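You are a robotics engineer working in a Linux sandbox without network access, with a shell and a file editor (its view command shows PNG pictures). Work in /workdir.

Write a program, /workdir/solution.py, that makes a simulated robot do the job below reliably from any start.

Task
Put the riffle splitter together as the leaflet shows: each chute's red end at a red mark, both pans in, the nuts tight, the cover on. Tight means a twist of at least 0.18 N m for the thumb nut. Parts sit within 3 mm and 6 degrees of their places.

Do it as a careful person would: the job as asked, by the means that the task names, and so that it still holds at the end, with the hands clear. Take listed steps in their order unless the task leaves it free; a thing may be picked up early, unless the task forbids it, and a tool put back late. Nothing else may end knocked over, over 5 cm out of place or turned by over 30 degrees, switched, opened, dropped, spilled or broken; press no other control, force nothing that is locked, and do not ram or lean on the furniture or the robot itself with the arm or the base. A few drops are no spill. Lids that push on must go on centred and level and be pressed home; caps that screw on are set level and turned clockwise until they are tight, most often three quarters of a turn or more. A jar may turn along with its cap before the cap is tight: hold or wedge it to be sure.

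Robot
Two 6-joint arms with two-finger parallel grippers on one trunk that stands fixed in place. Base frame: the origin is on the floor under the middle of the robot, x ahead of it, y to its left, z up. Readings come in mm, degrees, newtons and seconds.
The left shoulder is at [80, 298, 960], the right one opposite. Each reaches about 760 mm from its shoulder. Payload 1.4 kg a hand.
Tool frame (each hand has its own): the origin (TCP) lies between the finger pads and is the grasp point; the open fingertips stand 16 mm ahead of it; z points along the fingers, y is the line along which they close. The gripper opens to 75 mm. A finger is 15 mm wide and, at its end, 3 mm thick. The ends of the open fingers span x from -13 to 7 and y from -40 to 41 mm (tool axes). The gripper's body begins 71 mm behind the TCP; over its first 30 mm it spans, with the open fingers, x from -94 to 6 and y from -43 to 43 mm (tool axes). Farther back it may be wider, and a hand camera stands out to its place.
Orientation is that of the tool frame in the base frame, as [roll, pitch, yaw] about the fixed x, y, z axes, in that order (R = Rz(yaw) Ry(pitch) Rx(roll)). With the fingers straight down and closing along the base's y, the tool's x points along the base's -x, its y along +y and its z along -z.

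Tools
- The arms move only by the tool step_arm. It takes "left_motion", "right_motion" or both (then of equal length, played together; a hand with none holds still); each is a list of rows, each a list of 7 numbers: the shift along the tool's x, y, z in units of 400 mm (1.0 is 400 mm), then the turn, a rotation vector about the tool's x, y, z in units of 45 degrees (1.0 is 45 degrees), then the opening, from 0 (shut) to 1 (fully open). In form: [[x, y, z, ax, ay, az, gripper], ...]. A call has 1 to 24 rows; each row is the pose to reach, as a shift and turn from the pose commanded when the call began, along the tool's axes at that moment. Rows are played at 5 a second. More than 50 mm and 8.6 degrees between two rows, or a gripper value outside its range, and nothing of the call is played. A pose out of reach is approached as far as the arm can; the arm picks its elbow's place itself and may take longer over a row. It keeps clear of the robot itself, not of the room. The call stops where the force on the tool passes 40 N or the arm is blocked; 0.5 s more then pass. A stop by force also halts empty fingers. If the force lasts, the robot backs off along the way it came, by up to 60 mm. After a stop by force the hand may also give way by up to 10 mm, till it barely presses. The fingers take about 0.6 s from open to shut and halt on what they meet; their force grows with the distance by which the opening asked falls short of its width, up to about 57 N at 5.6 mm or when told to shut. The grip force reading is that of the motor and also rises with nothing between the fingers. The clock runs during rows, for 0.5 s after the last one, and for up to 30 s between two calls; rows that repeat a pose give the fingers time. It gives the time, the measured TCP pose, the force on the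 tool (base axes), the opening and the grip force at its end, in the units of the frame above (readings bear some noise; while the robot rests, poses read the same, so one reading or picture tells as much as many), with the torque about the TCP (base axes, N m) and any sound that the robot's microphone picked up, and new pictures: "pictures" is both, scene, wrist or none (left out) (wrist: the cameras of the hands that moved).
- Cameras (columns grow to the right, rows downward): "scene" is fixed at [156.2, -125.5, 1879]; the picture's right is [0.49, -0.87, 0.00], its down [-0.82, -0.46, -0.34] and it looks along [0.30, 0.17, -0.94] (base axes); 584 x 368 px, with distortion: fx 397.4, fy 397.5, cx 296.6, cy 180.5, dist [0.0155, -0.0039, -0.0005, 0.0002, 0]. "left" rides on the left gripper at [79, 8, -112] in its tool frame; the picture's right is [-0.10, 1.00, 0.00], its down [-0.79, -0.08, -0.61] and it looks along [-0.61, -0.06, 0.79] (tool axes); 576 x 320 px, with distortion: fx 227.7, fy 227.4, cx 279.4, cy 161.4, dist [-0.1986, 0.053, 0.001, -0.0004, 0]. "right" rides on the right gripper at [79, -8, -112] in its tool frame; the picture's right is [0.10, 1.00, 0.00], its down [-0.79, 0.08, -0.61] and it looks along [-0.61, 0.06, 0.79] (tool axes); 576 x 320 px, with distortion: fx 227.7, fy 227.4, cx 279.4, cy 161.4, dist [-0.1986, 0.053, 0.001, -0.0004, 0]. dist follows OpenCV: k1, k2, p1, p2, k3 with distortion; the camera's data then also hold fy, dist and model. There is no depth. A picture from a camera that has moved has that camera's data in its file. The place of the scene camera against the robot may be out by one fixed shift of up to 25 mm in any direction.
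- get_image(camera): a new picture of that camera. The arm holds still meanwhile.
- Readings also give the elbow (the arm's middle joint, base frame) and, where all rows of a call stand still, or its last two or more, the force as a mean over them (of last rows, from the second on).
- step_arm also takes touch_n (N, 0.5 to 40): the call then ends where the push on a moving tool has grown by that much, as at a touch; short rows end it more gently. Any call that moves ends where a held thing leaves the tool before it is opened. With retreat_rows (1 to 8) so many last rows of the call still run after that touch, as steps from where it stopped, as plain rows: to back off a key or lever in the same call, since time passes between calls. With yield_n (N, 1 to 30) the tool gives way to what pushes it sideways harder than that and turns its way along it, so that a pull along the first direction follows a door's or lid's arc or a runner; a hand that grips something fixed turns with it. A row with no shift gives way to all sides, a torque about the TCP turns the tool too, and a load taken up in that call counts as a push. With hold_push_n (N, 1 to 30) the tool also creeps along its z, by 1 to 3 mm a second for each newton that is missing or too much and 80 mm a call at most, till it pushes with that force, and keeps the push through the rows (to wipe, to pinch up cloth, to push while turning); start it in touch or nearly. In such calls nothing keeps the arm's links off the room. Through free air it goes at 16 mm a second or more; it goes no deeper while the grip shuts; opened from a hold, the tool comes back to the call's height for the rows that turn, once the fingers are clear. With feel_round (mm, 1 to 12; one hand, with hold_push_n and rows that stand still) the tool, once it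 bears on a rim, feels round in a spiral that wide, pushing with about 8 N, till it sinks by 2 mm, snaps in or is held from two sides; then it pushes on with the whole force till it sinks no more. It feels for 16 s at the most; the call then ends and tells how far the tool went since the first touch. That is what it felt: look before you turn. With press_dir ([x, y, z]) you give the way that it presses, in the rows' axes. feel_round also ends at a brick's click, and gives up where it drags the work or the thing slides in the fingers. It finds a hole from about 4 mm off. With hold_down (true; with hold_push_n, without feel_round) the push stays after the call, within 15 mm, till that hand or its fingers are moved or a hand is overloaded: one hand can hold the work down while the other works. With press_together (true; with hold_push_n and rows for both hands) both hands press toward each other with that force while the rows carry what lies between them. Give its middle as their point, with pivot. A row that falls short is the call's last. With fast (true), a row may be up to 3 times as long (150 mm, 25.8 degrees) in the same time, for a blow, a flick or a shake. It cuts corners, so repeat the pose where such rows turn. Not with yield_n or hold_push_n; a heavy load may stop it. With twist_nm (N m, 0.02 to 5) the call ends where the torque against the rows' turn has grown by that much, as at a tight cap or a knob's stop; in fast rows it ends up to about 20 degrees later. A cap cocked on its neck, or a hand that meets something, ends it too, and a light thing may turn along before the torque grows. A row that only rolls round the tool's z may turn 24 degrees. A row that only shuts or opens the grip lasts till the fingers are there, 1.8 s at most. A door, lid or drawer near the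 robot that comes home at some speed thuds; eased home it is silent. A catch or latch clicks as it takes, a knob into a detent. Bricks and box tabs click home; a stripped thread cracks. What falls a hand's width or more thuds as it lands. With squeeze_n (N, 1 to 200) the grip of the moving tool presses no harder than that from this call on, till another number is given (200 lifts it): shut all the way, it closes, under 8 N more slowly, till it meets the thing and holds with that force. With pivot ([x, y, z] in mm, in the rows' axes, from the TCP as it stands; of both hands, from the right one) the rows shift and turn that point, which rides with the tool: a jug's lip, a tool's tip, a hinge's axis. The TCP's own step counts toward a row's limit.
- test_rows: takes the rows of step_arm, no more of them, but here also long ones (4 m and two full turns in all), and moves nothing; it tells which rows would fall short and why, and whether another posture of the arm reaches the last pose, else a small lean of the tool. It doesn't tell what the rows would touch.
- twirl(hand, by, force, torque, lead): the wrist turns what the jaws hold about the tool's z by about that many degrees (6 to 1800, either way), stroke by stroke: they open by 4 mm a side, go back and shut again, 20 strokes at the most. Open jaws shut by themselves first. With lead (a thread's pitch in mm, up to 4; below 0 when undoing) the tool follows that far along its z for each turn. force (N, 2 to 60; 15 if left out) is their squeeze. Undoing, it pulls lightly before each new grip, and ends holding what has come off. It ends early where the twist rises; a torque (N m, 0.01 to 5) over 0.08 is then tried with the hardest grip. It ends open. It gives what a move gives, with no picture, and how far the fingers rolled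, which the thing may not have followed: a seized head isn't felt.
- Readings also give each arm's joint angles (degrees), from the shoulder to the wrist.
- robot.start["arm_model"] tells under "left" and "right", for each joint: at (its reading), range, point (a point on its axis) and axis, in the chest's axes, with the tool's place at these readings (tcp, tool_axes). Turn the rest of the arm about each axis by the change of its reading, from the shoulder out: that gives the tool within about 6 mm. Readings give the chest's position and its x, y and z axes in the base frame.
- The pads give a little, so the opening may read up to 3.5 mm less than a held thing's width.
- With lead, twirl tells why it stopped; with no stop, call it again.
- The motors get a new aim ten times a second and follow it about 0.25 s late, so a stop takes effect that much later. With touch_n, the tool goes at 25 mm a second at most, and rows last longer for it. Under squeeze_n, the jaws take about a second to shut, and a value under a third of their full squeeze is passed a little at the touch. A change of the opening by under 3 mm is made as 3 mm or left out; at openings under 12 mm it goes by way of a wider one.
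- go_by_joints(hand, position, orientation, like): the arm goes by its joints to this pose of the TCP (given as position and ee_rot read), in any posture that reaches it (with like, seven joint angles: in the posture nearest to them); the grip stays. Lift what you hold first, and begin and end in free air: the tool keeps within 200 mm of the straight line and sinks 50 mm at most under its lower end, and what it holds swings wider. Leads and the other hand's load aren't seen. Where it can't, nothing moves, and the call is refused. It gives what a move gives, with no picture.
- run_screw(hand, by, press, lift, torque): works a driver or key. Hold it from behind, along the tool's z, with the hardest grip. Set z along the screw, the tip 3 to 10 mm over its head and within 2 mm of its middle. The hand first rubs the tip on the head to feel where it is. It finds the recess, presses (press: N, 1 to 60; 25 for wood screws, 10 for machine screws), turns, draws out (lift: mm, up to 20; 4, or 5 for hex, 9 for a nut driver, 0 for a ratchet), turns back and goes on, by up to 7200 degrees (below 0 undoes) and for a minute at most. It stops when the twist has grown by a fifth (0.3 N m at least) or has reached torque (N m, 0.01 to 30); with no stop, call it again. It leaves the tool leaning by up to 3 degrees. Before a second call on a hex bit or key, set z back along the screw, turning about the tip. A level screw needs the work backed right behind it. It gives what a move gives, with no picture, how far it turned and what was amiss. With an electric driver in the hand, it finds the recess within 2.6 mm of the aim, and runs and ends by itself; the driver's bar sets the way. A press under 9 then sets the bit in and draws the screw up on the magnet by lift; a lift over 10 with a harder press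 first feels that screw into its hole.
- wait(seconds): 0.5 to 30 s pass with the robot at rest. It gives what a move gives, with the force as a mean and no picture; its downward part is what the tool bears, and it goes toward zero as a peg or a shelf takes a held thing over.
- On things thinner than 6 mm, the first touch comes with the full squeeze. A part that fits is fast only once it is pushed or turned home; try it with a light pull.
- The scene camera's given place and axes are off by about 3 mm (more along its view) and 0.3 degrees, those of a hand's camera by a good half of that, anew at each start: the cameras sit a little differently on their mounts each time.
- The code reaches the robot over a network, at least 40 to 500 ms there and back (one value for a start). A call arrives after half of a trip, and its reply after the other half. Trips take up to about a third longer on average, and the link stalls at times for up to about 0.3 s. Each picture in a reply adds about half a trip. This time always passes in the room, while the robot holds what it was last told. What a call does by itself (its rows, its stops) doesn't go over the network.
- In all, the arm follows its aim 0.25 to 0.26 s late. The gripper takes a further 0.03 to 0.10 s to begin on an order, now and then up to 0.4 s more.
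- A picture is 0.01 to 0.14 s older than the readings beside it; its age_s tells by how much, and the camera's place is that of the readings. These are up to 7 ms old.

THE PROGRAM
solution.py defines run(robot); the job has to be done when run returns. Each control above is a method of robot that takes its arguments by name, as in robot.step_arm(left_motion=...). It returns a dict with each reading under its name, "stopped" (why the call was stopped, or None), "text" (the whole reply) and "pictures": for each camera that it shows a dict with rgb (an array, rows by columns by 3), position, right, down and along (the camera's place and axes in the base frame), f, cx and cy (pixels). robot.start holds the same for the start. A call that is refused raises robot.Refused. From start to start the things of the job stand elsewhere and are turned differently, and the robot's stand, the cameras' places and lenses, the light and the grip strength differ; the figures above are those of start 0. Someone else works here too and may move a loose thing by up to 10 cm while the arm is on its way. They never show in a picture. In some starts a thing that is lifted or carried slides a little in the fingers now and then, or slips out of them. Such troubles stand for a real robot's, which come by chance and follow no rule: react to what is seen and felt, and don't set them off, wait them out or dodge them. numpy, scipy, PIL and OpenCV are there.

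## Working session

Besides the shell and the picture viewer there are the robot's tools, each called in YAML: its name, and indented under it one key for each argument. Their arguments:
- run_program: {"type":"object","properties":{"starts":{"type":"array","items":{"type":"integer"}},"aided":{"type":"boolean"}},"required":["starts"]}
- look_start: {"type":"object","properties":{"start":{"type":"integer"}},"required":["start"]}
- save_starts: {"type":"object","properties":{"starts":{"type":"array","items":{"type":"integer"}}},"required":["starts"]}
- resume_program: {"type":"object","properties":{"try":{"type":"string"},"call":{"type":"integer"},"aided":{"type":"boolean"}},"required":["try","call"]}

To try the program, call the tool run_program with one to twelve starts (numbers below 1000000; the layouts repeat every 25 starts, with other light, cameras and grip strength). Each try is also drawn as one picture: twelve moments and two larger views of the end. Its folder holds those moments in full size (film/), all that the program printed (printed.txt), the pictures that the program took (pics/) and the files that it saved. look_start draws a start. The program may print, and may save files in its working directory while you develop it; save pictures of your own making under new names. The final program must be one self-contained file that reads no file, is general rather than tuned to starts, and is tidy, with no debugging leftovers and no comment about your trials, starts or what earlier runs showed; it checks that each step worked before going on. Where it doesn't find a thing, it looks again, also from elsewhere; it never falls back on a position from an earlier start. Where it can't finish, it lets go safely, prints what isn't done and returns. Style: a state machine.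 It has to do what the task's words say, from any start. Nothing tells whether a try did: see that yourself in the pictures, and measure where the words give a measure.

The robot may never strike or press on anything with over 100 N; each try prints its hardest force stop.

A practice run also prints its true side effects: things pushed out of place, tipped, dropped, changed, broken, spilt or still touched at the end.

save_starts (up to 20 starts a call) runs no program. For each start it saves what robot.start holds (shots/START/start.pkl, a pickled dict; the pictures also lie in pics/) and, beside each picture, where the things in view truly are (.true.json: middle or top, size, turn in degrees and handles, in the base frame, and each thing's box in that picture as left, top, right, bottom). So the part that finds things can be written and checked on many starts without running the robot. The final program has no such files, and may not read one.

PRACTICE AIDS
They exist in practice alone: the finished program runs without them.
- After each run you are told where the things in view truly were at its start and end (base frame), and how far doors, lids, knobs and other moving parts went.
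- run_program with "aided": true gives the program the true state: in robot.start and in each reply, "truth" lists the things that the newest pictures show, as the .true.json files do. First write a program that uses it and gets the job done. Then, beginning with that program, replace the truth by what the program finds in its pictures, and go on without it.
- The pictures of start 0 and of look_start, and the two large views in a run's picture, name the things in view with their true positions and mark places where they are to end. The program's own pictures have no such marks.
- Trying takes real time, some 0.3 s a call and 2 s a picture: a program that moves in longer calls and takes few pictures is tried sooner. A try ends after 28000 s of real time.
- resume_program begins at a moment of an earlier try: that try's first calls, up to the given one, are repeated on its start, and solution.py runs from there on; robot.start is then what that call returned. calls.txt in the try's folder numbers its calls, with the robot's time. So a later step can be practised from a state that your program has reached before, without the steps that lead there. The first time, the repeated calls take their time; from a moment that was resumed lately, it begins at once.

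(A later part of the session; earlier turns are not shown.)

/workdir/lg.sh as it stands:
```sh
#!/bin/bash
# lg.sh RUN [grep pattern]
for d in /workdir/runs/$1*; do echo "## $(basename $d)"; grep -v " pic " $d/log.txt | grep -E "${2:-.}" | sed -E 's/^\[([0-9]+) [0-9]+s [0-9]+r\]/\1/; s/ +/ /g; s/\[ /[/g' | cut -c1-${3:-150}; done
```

run_program:
  starts: [0,16,1,3,12,2,13]

```text
start 0: the program ran to its end; ended at 291 s after 114 calls; force stops 0; side effects: none; picture: runs/012_start0/film.png
truly, at the start (base frame, mm): splitter frame middle [513.0, 34.0, 805.0], turned -92.0 degrees; chute middle [364.0, 160.0, 765.0], turned 175.0 degrees; chute middle [380.0, 222.0, 765.0], turned 85.0 degrees; chute middle [379.0, 289.0, 765.0], turned 72.0 degrees; chute middle [384.0, 345.0, 765.0], turned -109.0 degrees; chute middle [411.0, 417.0, 765.0], turned 94.0 degrees; chute middle [481.0, 234.0, 765.0], turned -176.0 degrees; chute middle [478.0, 283.0, 765.0], turned 90.0 degrees; chute middle [454.0, 326.0, 765.0], turned -119.0 degrees; chute middle [475.0, 378.0, 765.0], turned -83.0 degrees; chute middle [457.0, 470.0, 765.0], turned 115.0 degrees; catch pan middle [551.0, 309.0, 761.0], turned -91.0 degrees; catch pan middle [698.0, 376.0, 761.0], turned -119.0 degrees; hopper middle [422.0, -292.0, 763.0], turned 91.0 degrees; dust cover middle [564.0, -236.0, 756.0], turned -91.0 degrees; thumb nut middle [672.0, -215.0, 748.0], turned 116.0 degrees
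truly, at the end (base frame, mm): splitter frame middle [513.0, 34.0, 805.0], turned -92.0 degrees; chute middle [516.0, 115.0, 827.0], turned -92.0 degrees; chute middle [515.0, 97.0, 827.0], turned 88.0 degrees; chute middle [514.0, 61.0, 827.0], turned 87.0 degrees; chute middle [514.0, 79.0, 827.0], turned -93.0 degrees; chute middle [513.0, 25.0, 827.0], turned 88.0 degrees; chute middle [512.0, 43.0, 827.0], turned -93.0 degrees; chute middle [478.0, 283.0, 765.0], turned 90.0 degrees; chute middle [511.0, 7.0, 827.0], turned -92.0 degrees; chute middle [475.0, 378.0, 765.0], turned -83.0 degrees; chute middle [457.0, 470.0, 765.0], turned 115.0 degrees; catch pan middle [551.0, 309.0, 761.0], turned -91.0 degrees; catch pan middle [698.0, 376.0, 761.0], turned -119.0 degrees; hopper middle [422.0, -292.0, 763.0], turned 91.0 degrees; dust cover middle [564.0, -236.0, 756.0], turned -91.0 degrees; thumb nut middle [672.0, -215.0, 748.0], turned 116.0 degrees

start 16: the program ran to its end; ended at 232 s after 93 calls; force stops 0; side effects: none; picture: runs/012_start16/film.png
truly, at the start (base frame, mm): splitter frame middle [517.0, 39.0, 805.0], turned -93.0 degrees; chute middle [371.0, 228.0, 765.0], turned -92.0 degrees; chute middle [374.0, 279.0, 765.0], turned -14.0 degrees; chute middle [379.0, 338.0, 765.0], turned 100.0 degrees; chute middle [396.0, 414.0, 765.0], turned -89.0 degrees; chute middle [357.0, 468.0, 765.0], turned -144.0 degrees; chute middle [459.0, 244.0, 765.0], turned -76.0 degrees; chute middle [471.0, 287.0, 765.0], turned 89.0 degrees; chute middle [472.0, 325.0, 765.0], turned -90.0 degrees; chute middle [506.0, 422.0, 765.0], turned -77.0 degrees; chute middle [534.0, 474.0, 765.0], turned -112.0 degrees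; catch pan middle [575.0, 292.0, 761.0], turned -97.0 degrees; catch pan middle [701.0, 362.0, 761.0], turned -112.0 degrees; hopper middle [421.0, -276.0, 763.0], turned 94.0 degrees; dust cover middle [543.0, -270.0, 756.0], turned -90.0 degrees; thumb nut middle [655.0, -285.0, 748.0], turned 9.0 degrees
truly, at the end (base frame, mm): splitter frame middle [517.0, 39.0, 805.0], turned -93.0 degrees; chute middle [519.0, 84.0, 827.0], turned -93.0 degrees; chute middle [522.0, 120.0, 827.0], turned -93.0 degrees; chute middle [521.0, 103.0, 827.0], turned 87.0 degrees; chute middle [517.0, 48.0, 827.0], turned -93.0 degrees; chute middle [519.0, 67.0, 827.0], turned 87.0 degrees; chute middle [459.0, 244.0, 765.0], turned -76.0 degrees; chute middle [471.0, 287.0, 765.0], turned 89.0 degrees; chute middle [472.0, 325.0, 765.0], turned -90.0 degrees; chute middle [506.0, 422.0, 765.0], turned -77.0 degrees; chute middle [534.0, 474.0, 765.0], turned -112.0 degrees; catch pan middle [575.0, 292.0, 761.0], turned -97.0 degrees; catch pan middle [701.0, 362.0, 761.0], turned -112.0 degrees; hopper middle [421.0, -276.0, 763.0], turned 94.0 degrees; dust cover middle [543.0, -270.0, 756.0], turned -90.0 degrees; thumb nut middle [655.0, -285.0, 748.0], turned 9.0 degrees

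start 1: the program crashed; ended at 16 s after 5 calls; force stops 0; side effects: none; picture: runs/012_start1/film.png
truly, at the start (base frame, mm): splitter frame middle [500.0, -49.0, 805.0], turned 102.0 degrees; chute middle [387.0, 136.0, 765.0], turned -88.0 degrees; chute middle [381.0, 182.0, 765.0], turned 69.0 degrees; chute middle [397.0, 235.0, 765.0], turned 89.0 degrees; chute middle [371.0, 282.0, 765.0], turned -103.0 degrees; chute middle [407.0, 358.0, 765.0], turned -84.0 degrees; chute middle [520.0, 139.0, 765.0], turned -83.0 degrees; chute middle [601.0, 137.0, 765.0], turned 91.0 degrees; chute middle [472.0, 245.0, 765.0], turned -87.0 degrees; chute middle [482.0, 286.0, 765.0], turned -85.0 degrees; chute middle [512.0, 355.0, 765.0], turned 178.0 degrees; catch pan middle [580.0, 260.0, 761.0], turned -80.0 degrees; catch pan middle [689.0, 309.0, 761.0], turned 84.0 degrees; hopper middle [392.0, -404.0, 763.0], turned -90.0 degrees; dust cover middle [519.0, -450.0, 756.0], turned -82.0 degrees; thumb nut middle [573.0, -268.0, 748.0], turned -137.0 degrees
truly, at the end (base frame, mm): splitter frame middle [500.0, -49.0, 805.0], turned 102.0 degrees; chute middle [387.0, 136.0, 765.0], turned -88.0 degrees; chute middle [381.0, 182.0, 765.0], turned 69.0 degrees; chute middle [397.0, 235.0, 765.0], turned 89.0 degrees; chute middle [371.0, 282.0, 765.0], turned -103.0 degrees; chute middle [407.0, 358.0, 765.0], turned -84.0 degrees; chute middle [520.0, 139.0, 765.0], turned -83.0 degrees; chute middle [601.0, 137.0, 765.0], turned 91.0 degrees; chute middle [472.0, 245.0, 765.0], turned -87.0 degrees; chute middle [482.0, 286.0, 765.0], turned -85.0 degrees; chute middle [512.0, 355.0, 765.0], turned 178.0 degrees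; catch pan middle [580.0, 260.0, 761.0], turned -80.0 degrees; catch pan middle [689.0, 309.0, 761.0], turned 84.0 degrees; hopper middle [392.0, -404.0, 763.0], turned -90.0 degrees; dust cover middle [519.0, -450.0, 756.0], turned -82.0 degrees; thumb nut middle [573.0, -268.0, 748.0], turned -137.0 degrees
Traceback (most recent call last):
  File "solution.py", line 42, in run
    H=begin(robot,st,('left','right') if st in T else ('left',))
  File "<string>", line 14, in begin
  File "/workdir/src/h_arm.py", line 185, in travel
    path = self.route(self.joints(pose), opening or 0)
  File "/workdir/src/h_arm.py", line 180, in route
    raise Trouble('no free way for the %s arm' % self.side)
<run_path>.Trouble: no free way for the left arm

start 3: the program ran to its end; ended at 49 s after 16 calls; force stops 0; side effects: xr hopper is still touched; picture: runs/012_start3/film.png
truly, at the start (base frame, mm): splitter frame middle [503.0, -72.0, 805.0], turned -97.0 degrees; chute middle [376.0, 135.0, 765.0], turned -79.0 degrees; chute middle [370.0, 173.0, 765.0], turned 95.0 degrees; chute middle [399.0, 224.0, 765.0], turned 104.0 degrees; chute middle [381.0, 265.0, 765.0], turned -82.0 degrees; chute middle [404.0, 368.0, 765.0], turned 112.0 degrees; chute middle [457.0, 116.0, 765.0], turned 109.0 degrees; chute middle [477.0, 163.0, 765.0], turned 108.0 degrees; chute middle [479.0, 215.0, 765.0], turned -88.0 degrees; chute middle [453.0, 310.0, 765.0], turned 65.0 degrees; chute middle [496.0, 410.0, 765.0], turned -3.0 degrees; catch pan middle [572.0, 243.0, 761.0], turned -87.0 degrees; catch pan middle [696.0, 269.0, 761.0], turned -101.0 degrees; hopper middle [428.0, -439.0, 763.0], turned -88.0 degrees; dust cover middle [543.0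, -370.0, 756.0], turned -90.0 degrees; thumb nut middle [624.0, -267.0, 748.0], turned 179.0 degrees
truly, at the end (base frame, mm): splitter frame middle [503.0, -72.0, 805.0], turned -97.0 degrees; chute middle [376.0, 135.0, 765.0], turned -79.0 degrees; chute middle [370.0, 173.0, 765.0], turned 95.0 degrees; chute middle [399.0, 224.0, 765.0], turned 104.0 degrees; chute middle [381.0, 265.0, 765.0], turned -82.0 degrees; chute middle [404.0, 368.0, 765.0], turned 112.0 degrees; chute middle [457.0, 116.0, 765.0], turned 109.0 degrees; chute middle [477.0, 163.0, 765.0], turned 108.0 degrees; chute middle [479.0, 215.0, 765.0], turned -88.0 degrees; chute middle [453.0, 310.0, 765.0], turned 65.0 degrees; chute middle [496.0, 410.0, 765.0], turned -3.0 degrees; catch pan middle [572.0, 243.0, 761.0], turned -87.0 degrees; catch pan middle [696.0, 269.0, 761.0], turned -101.0 degrees; hopper middle [496.0, -79.0, 915.0], turned -97.0 degrees; dust cover middle [543.0, -370.0, 756.0], turned -90.0 degrees; thumb nut middle [624.0, -267.0, 748.0], turned 179.0 degrees

start 12: the program ran to its end; ended at 218 s after 85 calls; force stops 0; side effects: none; picture: runs/012_start12/film.png
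truly, at the start (base frame, mm): splitter frame middle [499.0, -46.0, 805.0], turned -81.0 degrees; chute middle [400.0, 133.0, 765.0], turned -92.0 degrees; chute middle [403.0, 212.0, 765.0], turned 105.0 degrees; chute middle [338.0, 178.0, 765.0], turned -175.0 degrees; chute middle [376.0, 284.0, 765.0], turned -80.0 degrees; chute middle [394.0, 346.0, 765.0], turned 75.0 degrees; chute middle [482.0, 142.0, 765.0], turned -96.0 degrees; chute middle [496.0, 184.0, 765.0], turned 96.0 degrees; chute middle [494.0, 218.0, 765.0], turned -92.0 degrees; chute middle [498.0, 303.0, 765.0], turned -155.0 degrees; chute middle [460.0, 377.0, 765.0], turned -43.0 degrees; catch pan middle [578.0, 255.0, 761.0], turned -85.0 degrees; catch pan middle [715.0, 249.0, 761.0], turned -73.0 degrees; hopper middle [401.0, -436.0, 763.0], turned -92.0 degrees; dust cover middle [544.0, -501.0, 756.0], turned 86.0 degrees; thumb nut middle [554.0, -235.0, 748.0], turned 88.0 degrees
truly, at the end (base frame, mm): splitter frame middle [499.0, -46.0, 805.0], turned -81.0 degrees; chute middle [400.0, 133.0, 765.0], turned -92.0 degrees; chute middle [403.0, 212.0, 765.0], turned 105.0 degrees; chute middle [338.0, 178.0, 765.0], turned -175.0 degrees; chute middle [376.0, 284.0, 765.0], turned -80.0 degrees; chute middle [394.0, 346.0, 765.0], turned 75.0 degrees; chute middle [482.0, 142.0, 765.0], turned -96.0 degrees; chute middle [496.0, 184.0, 765.0], turned 96.0 degrees; chute middle [494.0, 218.0, 765.0], turned -92.0 degrees; chute middle [498.0, 303.0, 765.0], turned -155.0 degrees; chute middle [460.0, 377.0, 765.0], turned -43.0 degrees; catch pan middle [578.0, 255.0, 761.0], turned -85.0 degrees; catch pan middle [715.0, 249.0, 761.0], turned -73.0 degrees; hopper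 middle [500.0, -46.0, 876.0], turned -81.0 degrees; dust cover middle [501.0, -46.0, 908.0], turned 99.0 degrees; thumb nut middle [518.0, -173.0, 871.0], turned 90.0 degrees

start 2: the program ran to its end; ended at 34 s after 12 calls; force stops 0; side effects: none; picture: runs/012_start2/film.png
truly, at the start (base frame, mm): splitter frame middle [494.0, -76.0, 805.0], turned -81.0 degrees; chute middle [400.0, 132.0, 765.0], turned -88.0 degrees; chute middle [386.0, 168.0, 765.0], turned 93.0 degrees; chute middle [384.0, 257.0, 765.0], turned 49.0 degrees; chute middle [347.0, 341.0, 765.0], turned -130.0 degrees; chute middle [422.0, 418.0, 765.0], turned 127.0 degrees; chute middle [470.0, 135.0, 765.0], turned -101.0 degrees; chute middle [405.0, 207.0, 765.0], turned 80.0 degrees; chute middle [456.0, 289.0, 765.0], turned -68.0 degrees; chute middle [416.0, 346.0, 765.0], turned -75.0 degrees; chute middle [493.0, 366.0, 765.0], turned 4.0 degrees; catch pan middle [559.0, 249.0, 761.0], turned -90.0 degrees; catch pan middle [701.0, 272.0, 761.0], turned 106.0 degrees; hopper middle [404.0, -432.0, 763.0], turned -96.0 degrees; dust cover middle [554.0, -411.0, 756.0], turned -89.0 degrees; thumb nut middle [657.0, -338.0, 748.0], turned -28.0 degrees
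truly, at the end (base frame, mm): splitter frame middle [494.0, -76.0, 805.0], turned -81.0 degrees; chute middle [400.0, 132.0, 765.0], turned -88.0 degrees; chute middle [386.0, 168.0, 765.0], turned 93.0 degrees; chute middle [384.0, 257.0, 765.0], turned 49.0 degrees; chute middle [422.0, 418.0, 765.0], turned 127.0 degrees; chute middle [470.0, 135.0, 765.0], turned -101.0 degrees; chute middle [405.0, 207.0, 765.0], turned 80.0 degrees; chute middle [456.0, 289.0, 765.0], turned -68.0 degrees; chute middle [416.0, 346.0, 765.0], turned -75.0 degrees; chute middle [493.0, 366.0, 765.0], turned 4.0 degrees; catch pan middle [571.0, 216.0, 761.0], turned -87.0 degrees; catch pan middle [701.0, 272.0, 761.0], turned 106.0 degrees; hopper middle [404.0, -432.0, 763.0], turned -96.0 degrees; dust cover middle [554.0, -411.0, 756.0], turned -89.0 degrees; thumb nut middle [657.0, -338.0, 748.0], turned -28.0 degrees; thumb nut middle [708.0, -422.0, 748.0], turned 65.0 degrees

start 13: the program ran to its end; ended at 34 s after 11 calls; force stops 0; side effects: xr pan0 is still touched; picture: runs/012_start13/film.png
truly, at the start (base frame, mm): splitter frame middle [533.0, -6.0, 805.0], turned -89.0 degrees; chute middle [406.0, 186.0, 765.0], turned -40.0 degrees; chute middle [379.0, 238.0, 765.0], turned 92.0 degrees; chute middle [368.0, 286.0, 765.0], turned -96.0 degrees; chute middle [392.0, 368.0, 765.0], turned 109.0 degrees; chute middle [459.0, 403.0, 765.0], turned 45.0 degrees; chute middle [516.0, 166.0, 765.0], turned -83.0 degrees; chute middle [478.0, 225.0, 765.0], turned 86.0 degrees; chute middle [452.0, 270.0, 765.0], turned 61.0 degrees; chute middle [477.0, 325.0, 765.0], turned -82.0 degrees; chute middle [524.0, 424.0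, 765.0], turned -156.0 degrees; catch pan middle [568.0, 290.0, 761.0], turned -90.0 degrees; catch pan middle [687.0, 348.0, 761.0], turned -111.0 degrees; hopper middle [403.0, -384.0, 763.0], turned -93.0 degrees; dust cover middle [524.0, -335.0, 756.0], turned -91.0 degrees; thumb nut middle [623.0, -295.0, 748.0], turned -8.0 degrees
truly, at the end (base frame, mm): splitter frame middle [533.0, -6.0, 805.0], turned -89.0 degrees; chute middle [406.0, 186.0, 765.0], turned -40.0 degrees; chute middle [379.0, 238.0, 765.0], turned 92.0 degrees; chute middle [368.0, 286.0, 765.0], turned -96.0 degrees; chute middle [392.0, 368.0, 765.0], turned 109.0 degrees; chute middle [459.0, 403.0, 765.0], turned 45.0 degrees; chute middle [516.0, 166.0, 765.0], turned -83.0 degrees; chute middle [478.0, 225.0, 765.0], turned 86.0 degrees; chute middle [452.0, 270.0, 765.0], turned 61.0 degrees; chute middle [477.0, 325.0, 765.0], turned -82.0 degrees; chute middle [524.0, 424.0, 765.0], turned -156.0 degrees; catch pan middle [561.0, 291.0, 787.0], turned -91.0 degrees; catch pan middle [687.0, 348.0, 761.0], turned -111.0 degrees; hopper middle [403.0, -384.0, 763.0], turned -93.0 degrees; dust cover middle [524.0, -335.0, 756.0], turned -91.0 degrees; thumb nut middle [623.0, -295.0, 748.0], turned -8.0 degrees
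```

```bash
cd /workdir; tail -qn1 runs/012*/log.txt; ./lg.sh 012_start0; ./lg.sh 012_start16 "P2|P4|TROU|PLACED"
```

```text
[114 291s 388r] robot real 372.13
[5 16s 19r] pic 5 cal frame:211/0.78
[85 218s 333r] robot real 317.28
[11 34s 40r] robot real 37.24
[93 232s 343r] robot real 331.48
[12 34s 40r] robot real 38.32
[16 49s 61r] robot real 58.98
## 012_start0
5 === chute [364. 160.] lean 20.0 tip [-5.47 0. 53.54]
7 pick hover miss [2.33 -0.02 -0.61 0.31 -0.29 -0.7 ]
9 pick miss [-0.18 -0.03 0.4 0.59 0.23 0.26]
10 width 13.3 57.0
11 held [1.3 -0.06 0.58 -0.04 -0.14 0.03] 0.94
13 held [1.17 -0.06 0.54 -0.05 0.06 0.03] 0.46
14 P1 [0.87 1.8 -2.74 0.14 0.13 0.08]
17 P1 [0.27 0.57 2.84 -0.25 0.32 -0.34]
18 P2 [-3.09 1.66 -9.97 0.42 1.52 -0.36]
20 P1 [2.04 0.2 0.73 0.11 -0.97 0.26]
20 P1 [1.86 0.2 -0.26 0.11 -0.97 0.26]
21 P2 [-0.33 -0.79 -2.29 -0.42 -2.17 0.13]
22 P3 [-4.78 -0.03 -2.1 -0.3 -0.58 0.16]
23 P4 [-3.3 -0.3 -1.95 0.41 3.25 -0.43]
25 PLACED [0.06 0.08 0.36 -0.28 0.3 0.05] 0.5
25 === chute [384. 345.] lean 20.0 tip [-5.47 0. 53.54]
26 pick hover miss [-3.08 -1.47 -3.24 0.51 0.63 -0.89]
28 pick miss [0.79 -1.04 -0.07 -0.2 -0.67 0.37]
29 width 13.3 56.9
30 held [-0.02 -0.07 -0.79 -0.06 -0.85 0.01] 0.65
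31 held [-0.01 -0.07 -0.86 -0.06 -0.8 0.01] 0.44
33 P1 [-3.34 0.81 -3.67 0.17 0.32 -0.12]
35 P1 [-0.94 0.44 1.22 0.16 -0.08 -0.14]
36 P2 [0.85 -0.36 -0.21 -0.2 -1.25 0. ]
37 P3 [-5.29 -0.27 0.06 0.02 1.05 -0.1 ]
38 P4 [-3.43 -0.27 -4.11 0.35 4.26 -0.43]
40 PLACED [0.02 0.13 -0.3 -0.45 0.17 -0.32] 0.45
40 === chute [480.98 233.61] lean 20.0 tip [-5.47 0. 53.54]
42 pick hover miss [1.09 -4.87 -5.34 -0.79 -0.07 -0.65]
43 pick miss [1.06 1.17 -1.82 0.7 -0.15 0.26]
44 width 13.1 57.0
45 held [2.59 -0.06 -1.89 -0.06 -0.62 -0.06] 0.88
47 held [2.6 -0.07 -2. -0.07 -0.56 -0.07] 0.62
49 P1 [-0.14 1.17 -2.65 0.27 -0.05 0.24]
51 P1 [-0.12 -0.54 2.74 -0.41 -0.02 -0.43]
52 P2 [-0.54 0.02 -3.22 -0.08 0.1 -0.08]
53 P3 [-5.11 0.87 -0.72 0.36 1.78 -0.01]
54 P4 [-3.3 0.99 -2.81 0.93 4.41 0.09]
56 PLACED [0. 0. -0.04 -0.03 -0.07 -0.13] 0.32
56 === chute [378.36 220.59] lean 20.0 tip [5.47 -0. 53.54]
57 pick hover miss [0.78 1.05 -4.39 -0.08 -0.36 -0.79]
59 pick miss [1.6 0.41 -0.91 -0.22 0.32 0.2 ]
60 width 13.3 57.0
61 held [1.32 0.06 -1.57 0.04 0.91 0.03] 0.67
62 held [1.26 0.06 -1.59 0.04 1.02 0.03] 0.33
64 P1 [-3.4 1.49 -2.34 0.45 0.35 0.1 ]
67 P1 [-0.18 0.01 1.63 0.31 -0.03 0.01]
68 P2 [-0.55 -0.69 -4.11 -0.07 -0.71 -0.08]
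69 P3 [-5.29 -0.38 1.44 0.03 1.19 -0.05]
70 P4 [-3.79 -0.74 -4.1 0.04 4.44 -0.09]
72 PLACED [0.12 0.04 0.6 -0.19 0.02 -0.12] 0.96
72 === chute [377.84 287.93] lean 20.0 tip [5.47 -0. 53.54]
73 pick hover miss [2.48 -0.48 -6.03 -0.18 -0.62 -0.74]
75 pick miss [-0.23 0.41 -1.06 -0.23 0.52 0.28]
76 width 13.3 57.2
77 held [0.02 0.11 -1.8 0.09 1.14 0.04] 0.83
78 held [0.03 0.11 -1.84 0.09 1.14 0.04] 0.5
80 P1 [0.11 -0.36 0.19 0.15 -0.38 -0.1 ]
80 P1 [-0.06 -0.36 -0.8 0.15 -0.38 -0.1 ]
81 P2 [-0.11 -0.81 0.8 -0.14 -0.85 -0.23]
82 P3 [-5.69 -0.65 3.28 0.2 1.55 -0.2 ]
83 P4 [-3.86 -0.82 -6.01 0.5 4.78 -0.26]
85 PLACED [0.13 0.01 0.82 -0.09 0.02 -0.12] 1.0
85 === chute [453.11 325.38] lean 30.0 tip [-8. 0. 53.61]
86 pick hover miss [-4.57 -2.64 -6.02 -0.2 1.21 -1.19]
88 pick miss [-0.79 -1.23 -1.77 0.64 -1.69 0.09]
89 width 13.0 56.8
90 held [-0.5 -0.02 -2.71 -0.02 -1.98 -0. ] 0.46
91 held [-0.48 -0.02 -2.73 -0.02 -2.01 0. ] 0.42
93 P1 [-2.65 1.71 -6.05 0.44 0.95 -0.29]
96 P1 [-0.62 -1.54 1.27 -0.45 0.74 0.01]
97 P2 [0.95 -0.48 1.19 -0.72 -0.27 -0.26]
98 P3 [-5.18 0.64 -2.2 0.07 1.81 -0.41]
99 P4 [-3.47 0.71 -5.93 0.83 4.13 -0.4 ]
101 PLACED [0.01 -0.04 0.33 0.17 0.07 0.02] 0.36
101 === chute [408.28 416.96] lean 30.0 tip [8. -0. 53.61]
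102 pick hover miss [2.97 1.05 -8.21 -0.45 -0.93 -1.13]
104 pick miss [-0.99 0.8 0.45 -0.11 0.75 -0.11]
105 width 13.3 57.1
106 held [-1.16 0.15 0.01 0.12 1.43 0.02] 0.74
107 held [-1.33 0.15 -0.06 0.12 1.67 0.01] 0.21
109 P1 [1.85 0.47 -0.28 -0.05 -1.06 -0.09]
109 P1 [1.68 0.47 -1.27 -0.05 -1.06 -0.09]
110 P2 [-0.73 0.55 -1.08 0.7 0.17 -0.07]
111 P3 [-6.51 0.93 1.61 1.16 2.03 -0.03]
112 P4 [-4.83 0.89 -5.68 1.01 4.77 -0.35]
114 PLACED [0.08 -0.09 0.72 0.25 0.42 -0.06] 0.93
114 robot real 372.13
## 012_start16
14 P2 [0.7 -0.62 -1.51 -0.3 -0.99 0. ]
16 P4 [-3.44 -0.19 -4.86 -0.3 4.47 0.03]
18 PLACED [0.04 0.06 0.51 -0.26 0.14 0.04] 0.64
27 P2 [-4.21 0.96 -9.68 0.53 -0.09 0.2 ]
31 P2 [1.19 0.14 1.52 -0.86 -2.29 -0.35]
33 P4 [-3.48 -0.16 -1.21 -0.59 3.72 -0.46]
35 PLACED [0.02 -0.03 -0.02 0.08 0.19 -0.14] 0.5
45 P2 [0.05 -0.27 0.28 0.26 -0.44 -0.28]
47 P4 [-6.75 0.46 -11.91 0.72 6. -0.36]
52 P2 [-1.63 0.72 -4.59 0.26 0.26 0.18]
54 P4 [-3.9 0.26 -5.16 0.31 5.32 -0.22]
56 PLACED [0. -0.01 0.1 -0.03 -0.13 -0.02] 0.36
64 P2 [-1.24 0.44 -9.35 0.39 -0.26 0.12]
69 P2 [0.3 -0.44 0.87 -0.95 -1.93 -0.13]
71 P4 [-4.32 0.44 -1.69 -0.12 4.21 -0.24]
73 PLACED [0.08 0.14 0.87 -0.5 0.06 -0.06] 1.0
88 P2 [0.44 -0.37 -3.91 0.31 -0.33 0.35]
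90 P4 [-3.8 -0.1 -4.76 0.29 5.12 -0.15]
92 PLACED [0.12 0.13 1.06 -0.4 0.13 -0.12] 1.0
93 TROUBLE the chute is not where it was
```

```bash
cd /workdir; ls; wc -l src/*.py *.py; cat src/a_geo.py src/b_shape.py
```

```text
__pycache__
ba0.py
bundle.py
dev.py
devinit.py
devlog.py
explib.py
f1.py
f2.py
f3.py
f4.py
k0.py
k1.py
k2.py
lg.sh
obs.py
pics
runs
shots
show.py
solution.py
src
start0
t1.py
t10.py
t11.py
t12.py
t13.py
t14.py
t2.py
t3.py
t4.py
t5.py
t6.py
t7.py
t8.py
t9.py
tmp
vis0.py
zoom.py
   105 src/a_geo.py
   154 src/b_shape.py
   139 src/c_parts.py
    55 src/d_kin.py
    79 src/e_view.py
   216 src/f_belief.py
    50 src/g_grips.py
   226 src/h_arm.py
   233 src/j_hands.py
    39 ba0.py
    73 bundle.py
    53 dev.py
    19 devinit.py
    23 devlog.py
   107 explib.py
    23 f1.py
    16 f2.py
    16 f3.py
    27 f4.py
    30 k0.py
    12 k1.py
    19 k2.py
     7 obs.py
    14 show.py
    45 solution.py
    10 t1.py
     9 t10.py
    14 t11.py
    18 t12.py
    20 t13.py
     5 t14.py
    15 t2.py
    16 t3.py
    14 t4.py
     7 t5.py
    24 t6.py
    19 t7.py
     7 t8.py
    33 t9.py
    15 vis0.py
    10 zoom.py
  2016 total
from collections import namedtuple
from itertools import product, takewhile

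import cv2
import numpy as np
from scipy.linalg import block_diag
from scipy.ndimage import gaussian_filter1d
from scipy.spatial.transform import Rotation

# ---------------------------------------------------------------- geometry
# Lengths are in mm, angles in degrees; a pose is a 4 x 4 matrix.

EX, EY, EZ = np.eye(3)


def unit(v):
    v = np.asarray(v, float)
    return v / np.maximum(np.linalg.norm(v, axis=-1, keepdims=True), 1e-9)


def shift(x=0.0, y=0.0, z=0.0):
    T = np.eye(4)
    T[:3, 3] = x, y, z
    return T


def turn(vector):
    T = np.eye(4)
    T[:3, :3] = cv2.Rodrigues(np.radians(np.asarray(vector, float)))[0]
    return T


def rx(angle):
    return turn(EX * angle)


def ry(angle):
    return turn(EY * angle)


def rz(angle):
    return turn(EZ * angle)


def inv(T):
    U = np.eye(4)
    U[:3, :3] = T[:3, :3].T
    U[:3, 3] = -T[:3, :3].T @ T[:3, 3]
    return U


def apply(T, points):
    return np.asarray(points, float) @ T[:3, :3].T + T[:3, 3]


def rotvec(T):
    return Rotation.from_matrix(T[:3, :3]).as_rotvec(degrees=True)


def nudge(T, d):
    """T shifted by d[:3] and turned about its own origin by d[3:], both along the outer axes."""
    U = turn(d[3:]) @ T
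    U[:3, 3] = T[:3, 3] + d[:3]
    return U


def gap(A, B):
    """The nudge that takes A to B."""
    return np.r_[B[:3, 3] - A[:3, 3], rotvec(B @ inv(A))]


def yaw_of(T):
    return float(np.degrees(np.arctan2(T[1, 0] - T[0, 1], T[0, 0] + T[1, 1])))


def tilt_of(T):
    return float(np.degrees(np.arccos(np.clip(T[2, 2], -1, 1))))


def wrap(angle, period=360.0):
    return (angle + period / 2) % period - period / 2


def flat(x, y, z, yaw):
    return shift(x, y, z) @ rz(yaw)


def skew(v):
    return np.array([[0, -v[2], v[1]], [v[2], 0, -v[0]], [-v[1], v[0], 0.0]])


def lever(source, target):
    """Matrix that re-expresses a nudge about the point source as one about the point target."""
    M = np.eye(6)
    M[:3, 3:] = -skew(np.asarray(target) - source) * np.radians(1)
    return M


def spread(*sigmas):
    return np.diag(np.square(np.array(sigmas, float)))

def corners_of(xs, ys, zs):
    return np.array([(x, y, z) for x in xs for y in ys for z in zs], float)



# ---------------------------------------------------------------- shapes

NOTHING, BLUE, PAPER, STEEL, BLACK, BENCH = range(6)    # materials
HUE, REDNESS, DARK, RIDGE, LIGHT = range(5)             # what marks an edge in a picture
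FACES = ((0, 3, 2, 1), (4, 5, 6, 7), (0, 1, 5, 4), (1, 2, 6, 5), (2, 3, 7, 6), (3, 0, 4, 7))
PLANES = 10
LOWER = 'lower'                                         # an outline without the top edges


class Shape:
    """Convex solids, and the edges and bright rims on them that a camera can follow."""

    def __init__(self, grain=9):
        self.grain = grain
        self.planes = np.zeros((0, PLANES, 4))
        self.materials = np.zeros(0, int)
        self.edges, self.rims, self.rods = [], [], []
        self.skin = np.zeros((0, 3))

    def _solid(self, planes, material, skin):
        planes = planes + planes[:1] * (PLANES - len(planes))
        self.planes = np.concatenate([self.planes, [planes]])
        self.materials = np.append(self.materials, material)
        self.skin = np.vstack([self.skin, skin])
        self.low, self.high = self.skin.min(0), self.skin.max(0)
        self.middle = (self.low + self.high) / 2
        self.radius = np.linalg.norm(self.skin - self.middle, axis=1).max() + 1

    def block(self, corners, material, outline=True):
        """A solid with two four-cornered ends."""
        c = np.array(corners, float)
        planes, skin, sides = [], [], {}
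        for face in FACES:
            p = c[list(face)]
            n = unit(np.cross(p[2] - p[0], p[3] - p[1]))
            n = n * np.sign(n @ (p.mean(0) - c.mean(0)))
            planes.append([*n, (p @ n).max()])
            u, v = np.meshgrid(*[np.linspace(0, 1, int(np.linalg.norm(p[k] - p[0]) / self.grain) + 2) for k in (1, 3)])
            u, v = u.reshape(-1, 1), v.reshape(-1, 1)
            skin.append((1 - v) * ((1 - u) * p[0] + u * p[1]) + v * ((1 - u) * p[3] + u * p[2]))
            for i, j in zip(face, face[1:] + face[:1]):
                sides.setdefault((min(i, j), max(i, j)), []).append(n)
        self._solid(planes, material, np.unique(np.vstack(skin).round(1), axis=0))
        if outline:
            self.edges += [(c[i], c[j], n[0], n[1], material) for (i, j), n in sides.items()
                           if outline != LOWER or i < 4]

    def box(self, xs, ys, zs, material, outline=True):
        ring = ((0, 0), (1, 0), (1, 1), (0, 1))
        self.block([(xs[i], ys[j], z) for z in zs for i, j in ring], material, outline)

    def rod(self, a, b, radius, material, outline=True):
        a, b = np.array(a, float), np.array(b, float)
        w = unit(b - a)
        u = unit(np.cross(w, EX if abs(w[0]) < 0.9 else EY))
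        ring = [np.cos(t) * u + np.sin(t) * np.cross(w, u) for t in np.arange(8) * np.pi / 4]
        planes = [[*n, n @ a + radius * 0.97] for n in ring] + [[*w, w @ b], [*-w, -w @ a]]
        stops = np.linspace(a, b, int(np.linalg.norm(b - a) / self.grain) + 2)
        self._solid(planes, material, np.vstack([stops + radius * n for n in ring]))
        if outline:
            self.rods.append((a, b, radius, material))

    def tub(self, bottom, top, zs, wall, outline):
        """Four walls that lean outward; bottom and top are the outer half sizes."""
        ring = ((-1, -1), (1, -1), (1, 1), (-1, 1))
        for s, t in zip(ring, ring[1:] + ring[:1]):
            self.block([(k[0] * (size[0] - inset), k[1] * (size[1] - inset), z)
                        for size, z in zip((bottom, top), zs)
                        for k, inset in ((s, 0), (t, 0), (t, wall), (s, wall))], STEEL, outline)

    def rim(self, a, b):
        """The bright top of a thin wall."""
        self.rims.append((np.array(a, float), np.array(b, float), np.cross(np.subtract(b, a), EZ), EZ, RIDGE))

    def rims_round(self, x, y, z):
        for k in (1, -1):
            self.rim((k * x, 4 - y, z), (k * x, y - 4, z))
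            self.rim((4 - x, k * y, z), (x - 4, k * y, z))

    def mark(self, a, b, out, face):
        """The border of a red patch on a face."""
        self.rims.append((np.array(a, float), np.array(b, float), out, face, REDNESS))

    def outline(self, eye, spacing):
        """Points of the outline seen from eye, each with its tangent, outward way, material and fixed kind."""
        rows = []

        def line(a, b, out, material, kind=-1):
            length = np.linalg.norm(b - a)
            count = max(1, round(length / spacing))
            points = a + np.outer((np.arange(count) + 0.5) / count, b - a)
            rows.append(np.hstack([points, np.tile([*(b - a) / length, *out, material, kind], (count, 1))]))

        for a, b, n, m, material in self.edges:
            if (n @ (eye - a) > 0) != (m @ (eye - a) > 0):
                line(a, b, n + m, material)
        for a, b, out, face, kind in self.rims:
            if face @ unit(eye - a) > 0.15:
                line(a, b, unit(out), STEEL, kind)
        for a, b, radius, material in self.rods:
            w = unit(b - a)
            toward = eye - a - w * (w @ (eye - a))
            u = unit(toward)
            v = np.cross(w, u)
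            graze = np.arccos(min(radius / np.linalg.norm(toward), 1))
            for t in (graze, -graze):
                n = np.cos(t) * u + np.sin(t) * v
                line(a + radius * n, b + radius * n, n, material)
            count = max(3, round(np.pi * radius / spacing * 1.5))
            for end, way in ((a, -w), (b, w)):
                arc = (-graze, graze) if way @ (eye - end) < 0 else (graze, 2 * np.pi - graze)
                for t in np.linspace(*arc, count + 2)[1:-1]:
                    n = np.cos(t) * u + np.sin(t) * v
                    rows.append([[*(end + radius * n), *np.cross(w, n), *(n + way), material, -1]])
        rows = np.vstack(rows)
        return rows[:, :3], rows[:, 3:6], rows[:, 6:9], rows[:, 9].astype(int), rows[:, 10].astype(int)

    def cast(self, eye, rays):
        """Distance to the first solid along each ray, and its material."""
        normals = self.planes[..., :3].astype(np.float32)
        room = (self.planes[..., 3] - self.planes[..., :3] @ eye).astype(np.float32)
        rate = np.einsum('spk,rk->psr', normals, rays.astype(np.float32), optimize=True)
        t = room.T[..., None] / np.where(np.abs(rate) < 1e-7, np.float32(1e-7), rate)
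        enter = np.where(rate < -1e-7, t, -np.inf).max(0)
        leave = np.where(rate < -1e-7, np.inf, t).min(0)
        enter[(enter > leave) | (enter < 0)] = np.inf
        distance = enter.min(0)
        return distance, np.where(np.isfinite(distance), self.materials[enter.argmin(0)], NOTHING)

    def distance(self, points):
        """How far each point is at least from the solids; negative inside."""
        over = np.einsum('spk,rk->psr', self.planes[..., :3], points, optimize=True)
        return (over - self.planes[..., 3].T[..., None]).max(0).min(0)


def clearance(movers, obstacles, enough=30.0):
    """Least distance, up to enough, from placed shapes to the bench and to other placed shapes."""
    for a, A in movers:
        enough = min(enough, (a.skin @ A[2, :3]).min() + A[2, 3])
        middle = apply(A, a.middle)
        for b, B in obstacles:
            inside = (middle - B[:3, 3]) @ B[:3, :3]
            if np.linalg.norm(inside - inside.clip(b.low, b.high)) > a.radius + enough:
                continue
            local = inv(B) @ A
            for points, solid in ((apply(local, a.skin), b), (apply(inv(local), b.skin), a)):
                points = points[((points > solid.low - enough) & (points < solid.high + enough)).all(1)]
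                if len(points):
                    enough = min(enough, solid.distance(points).min())
            if enough < -3:
                return enough
    return enough
```

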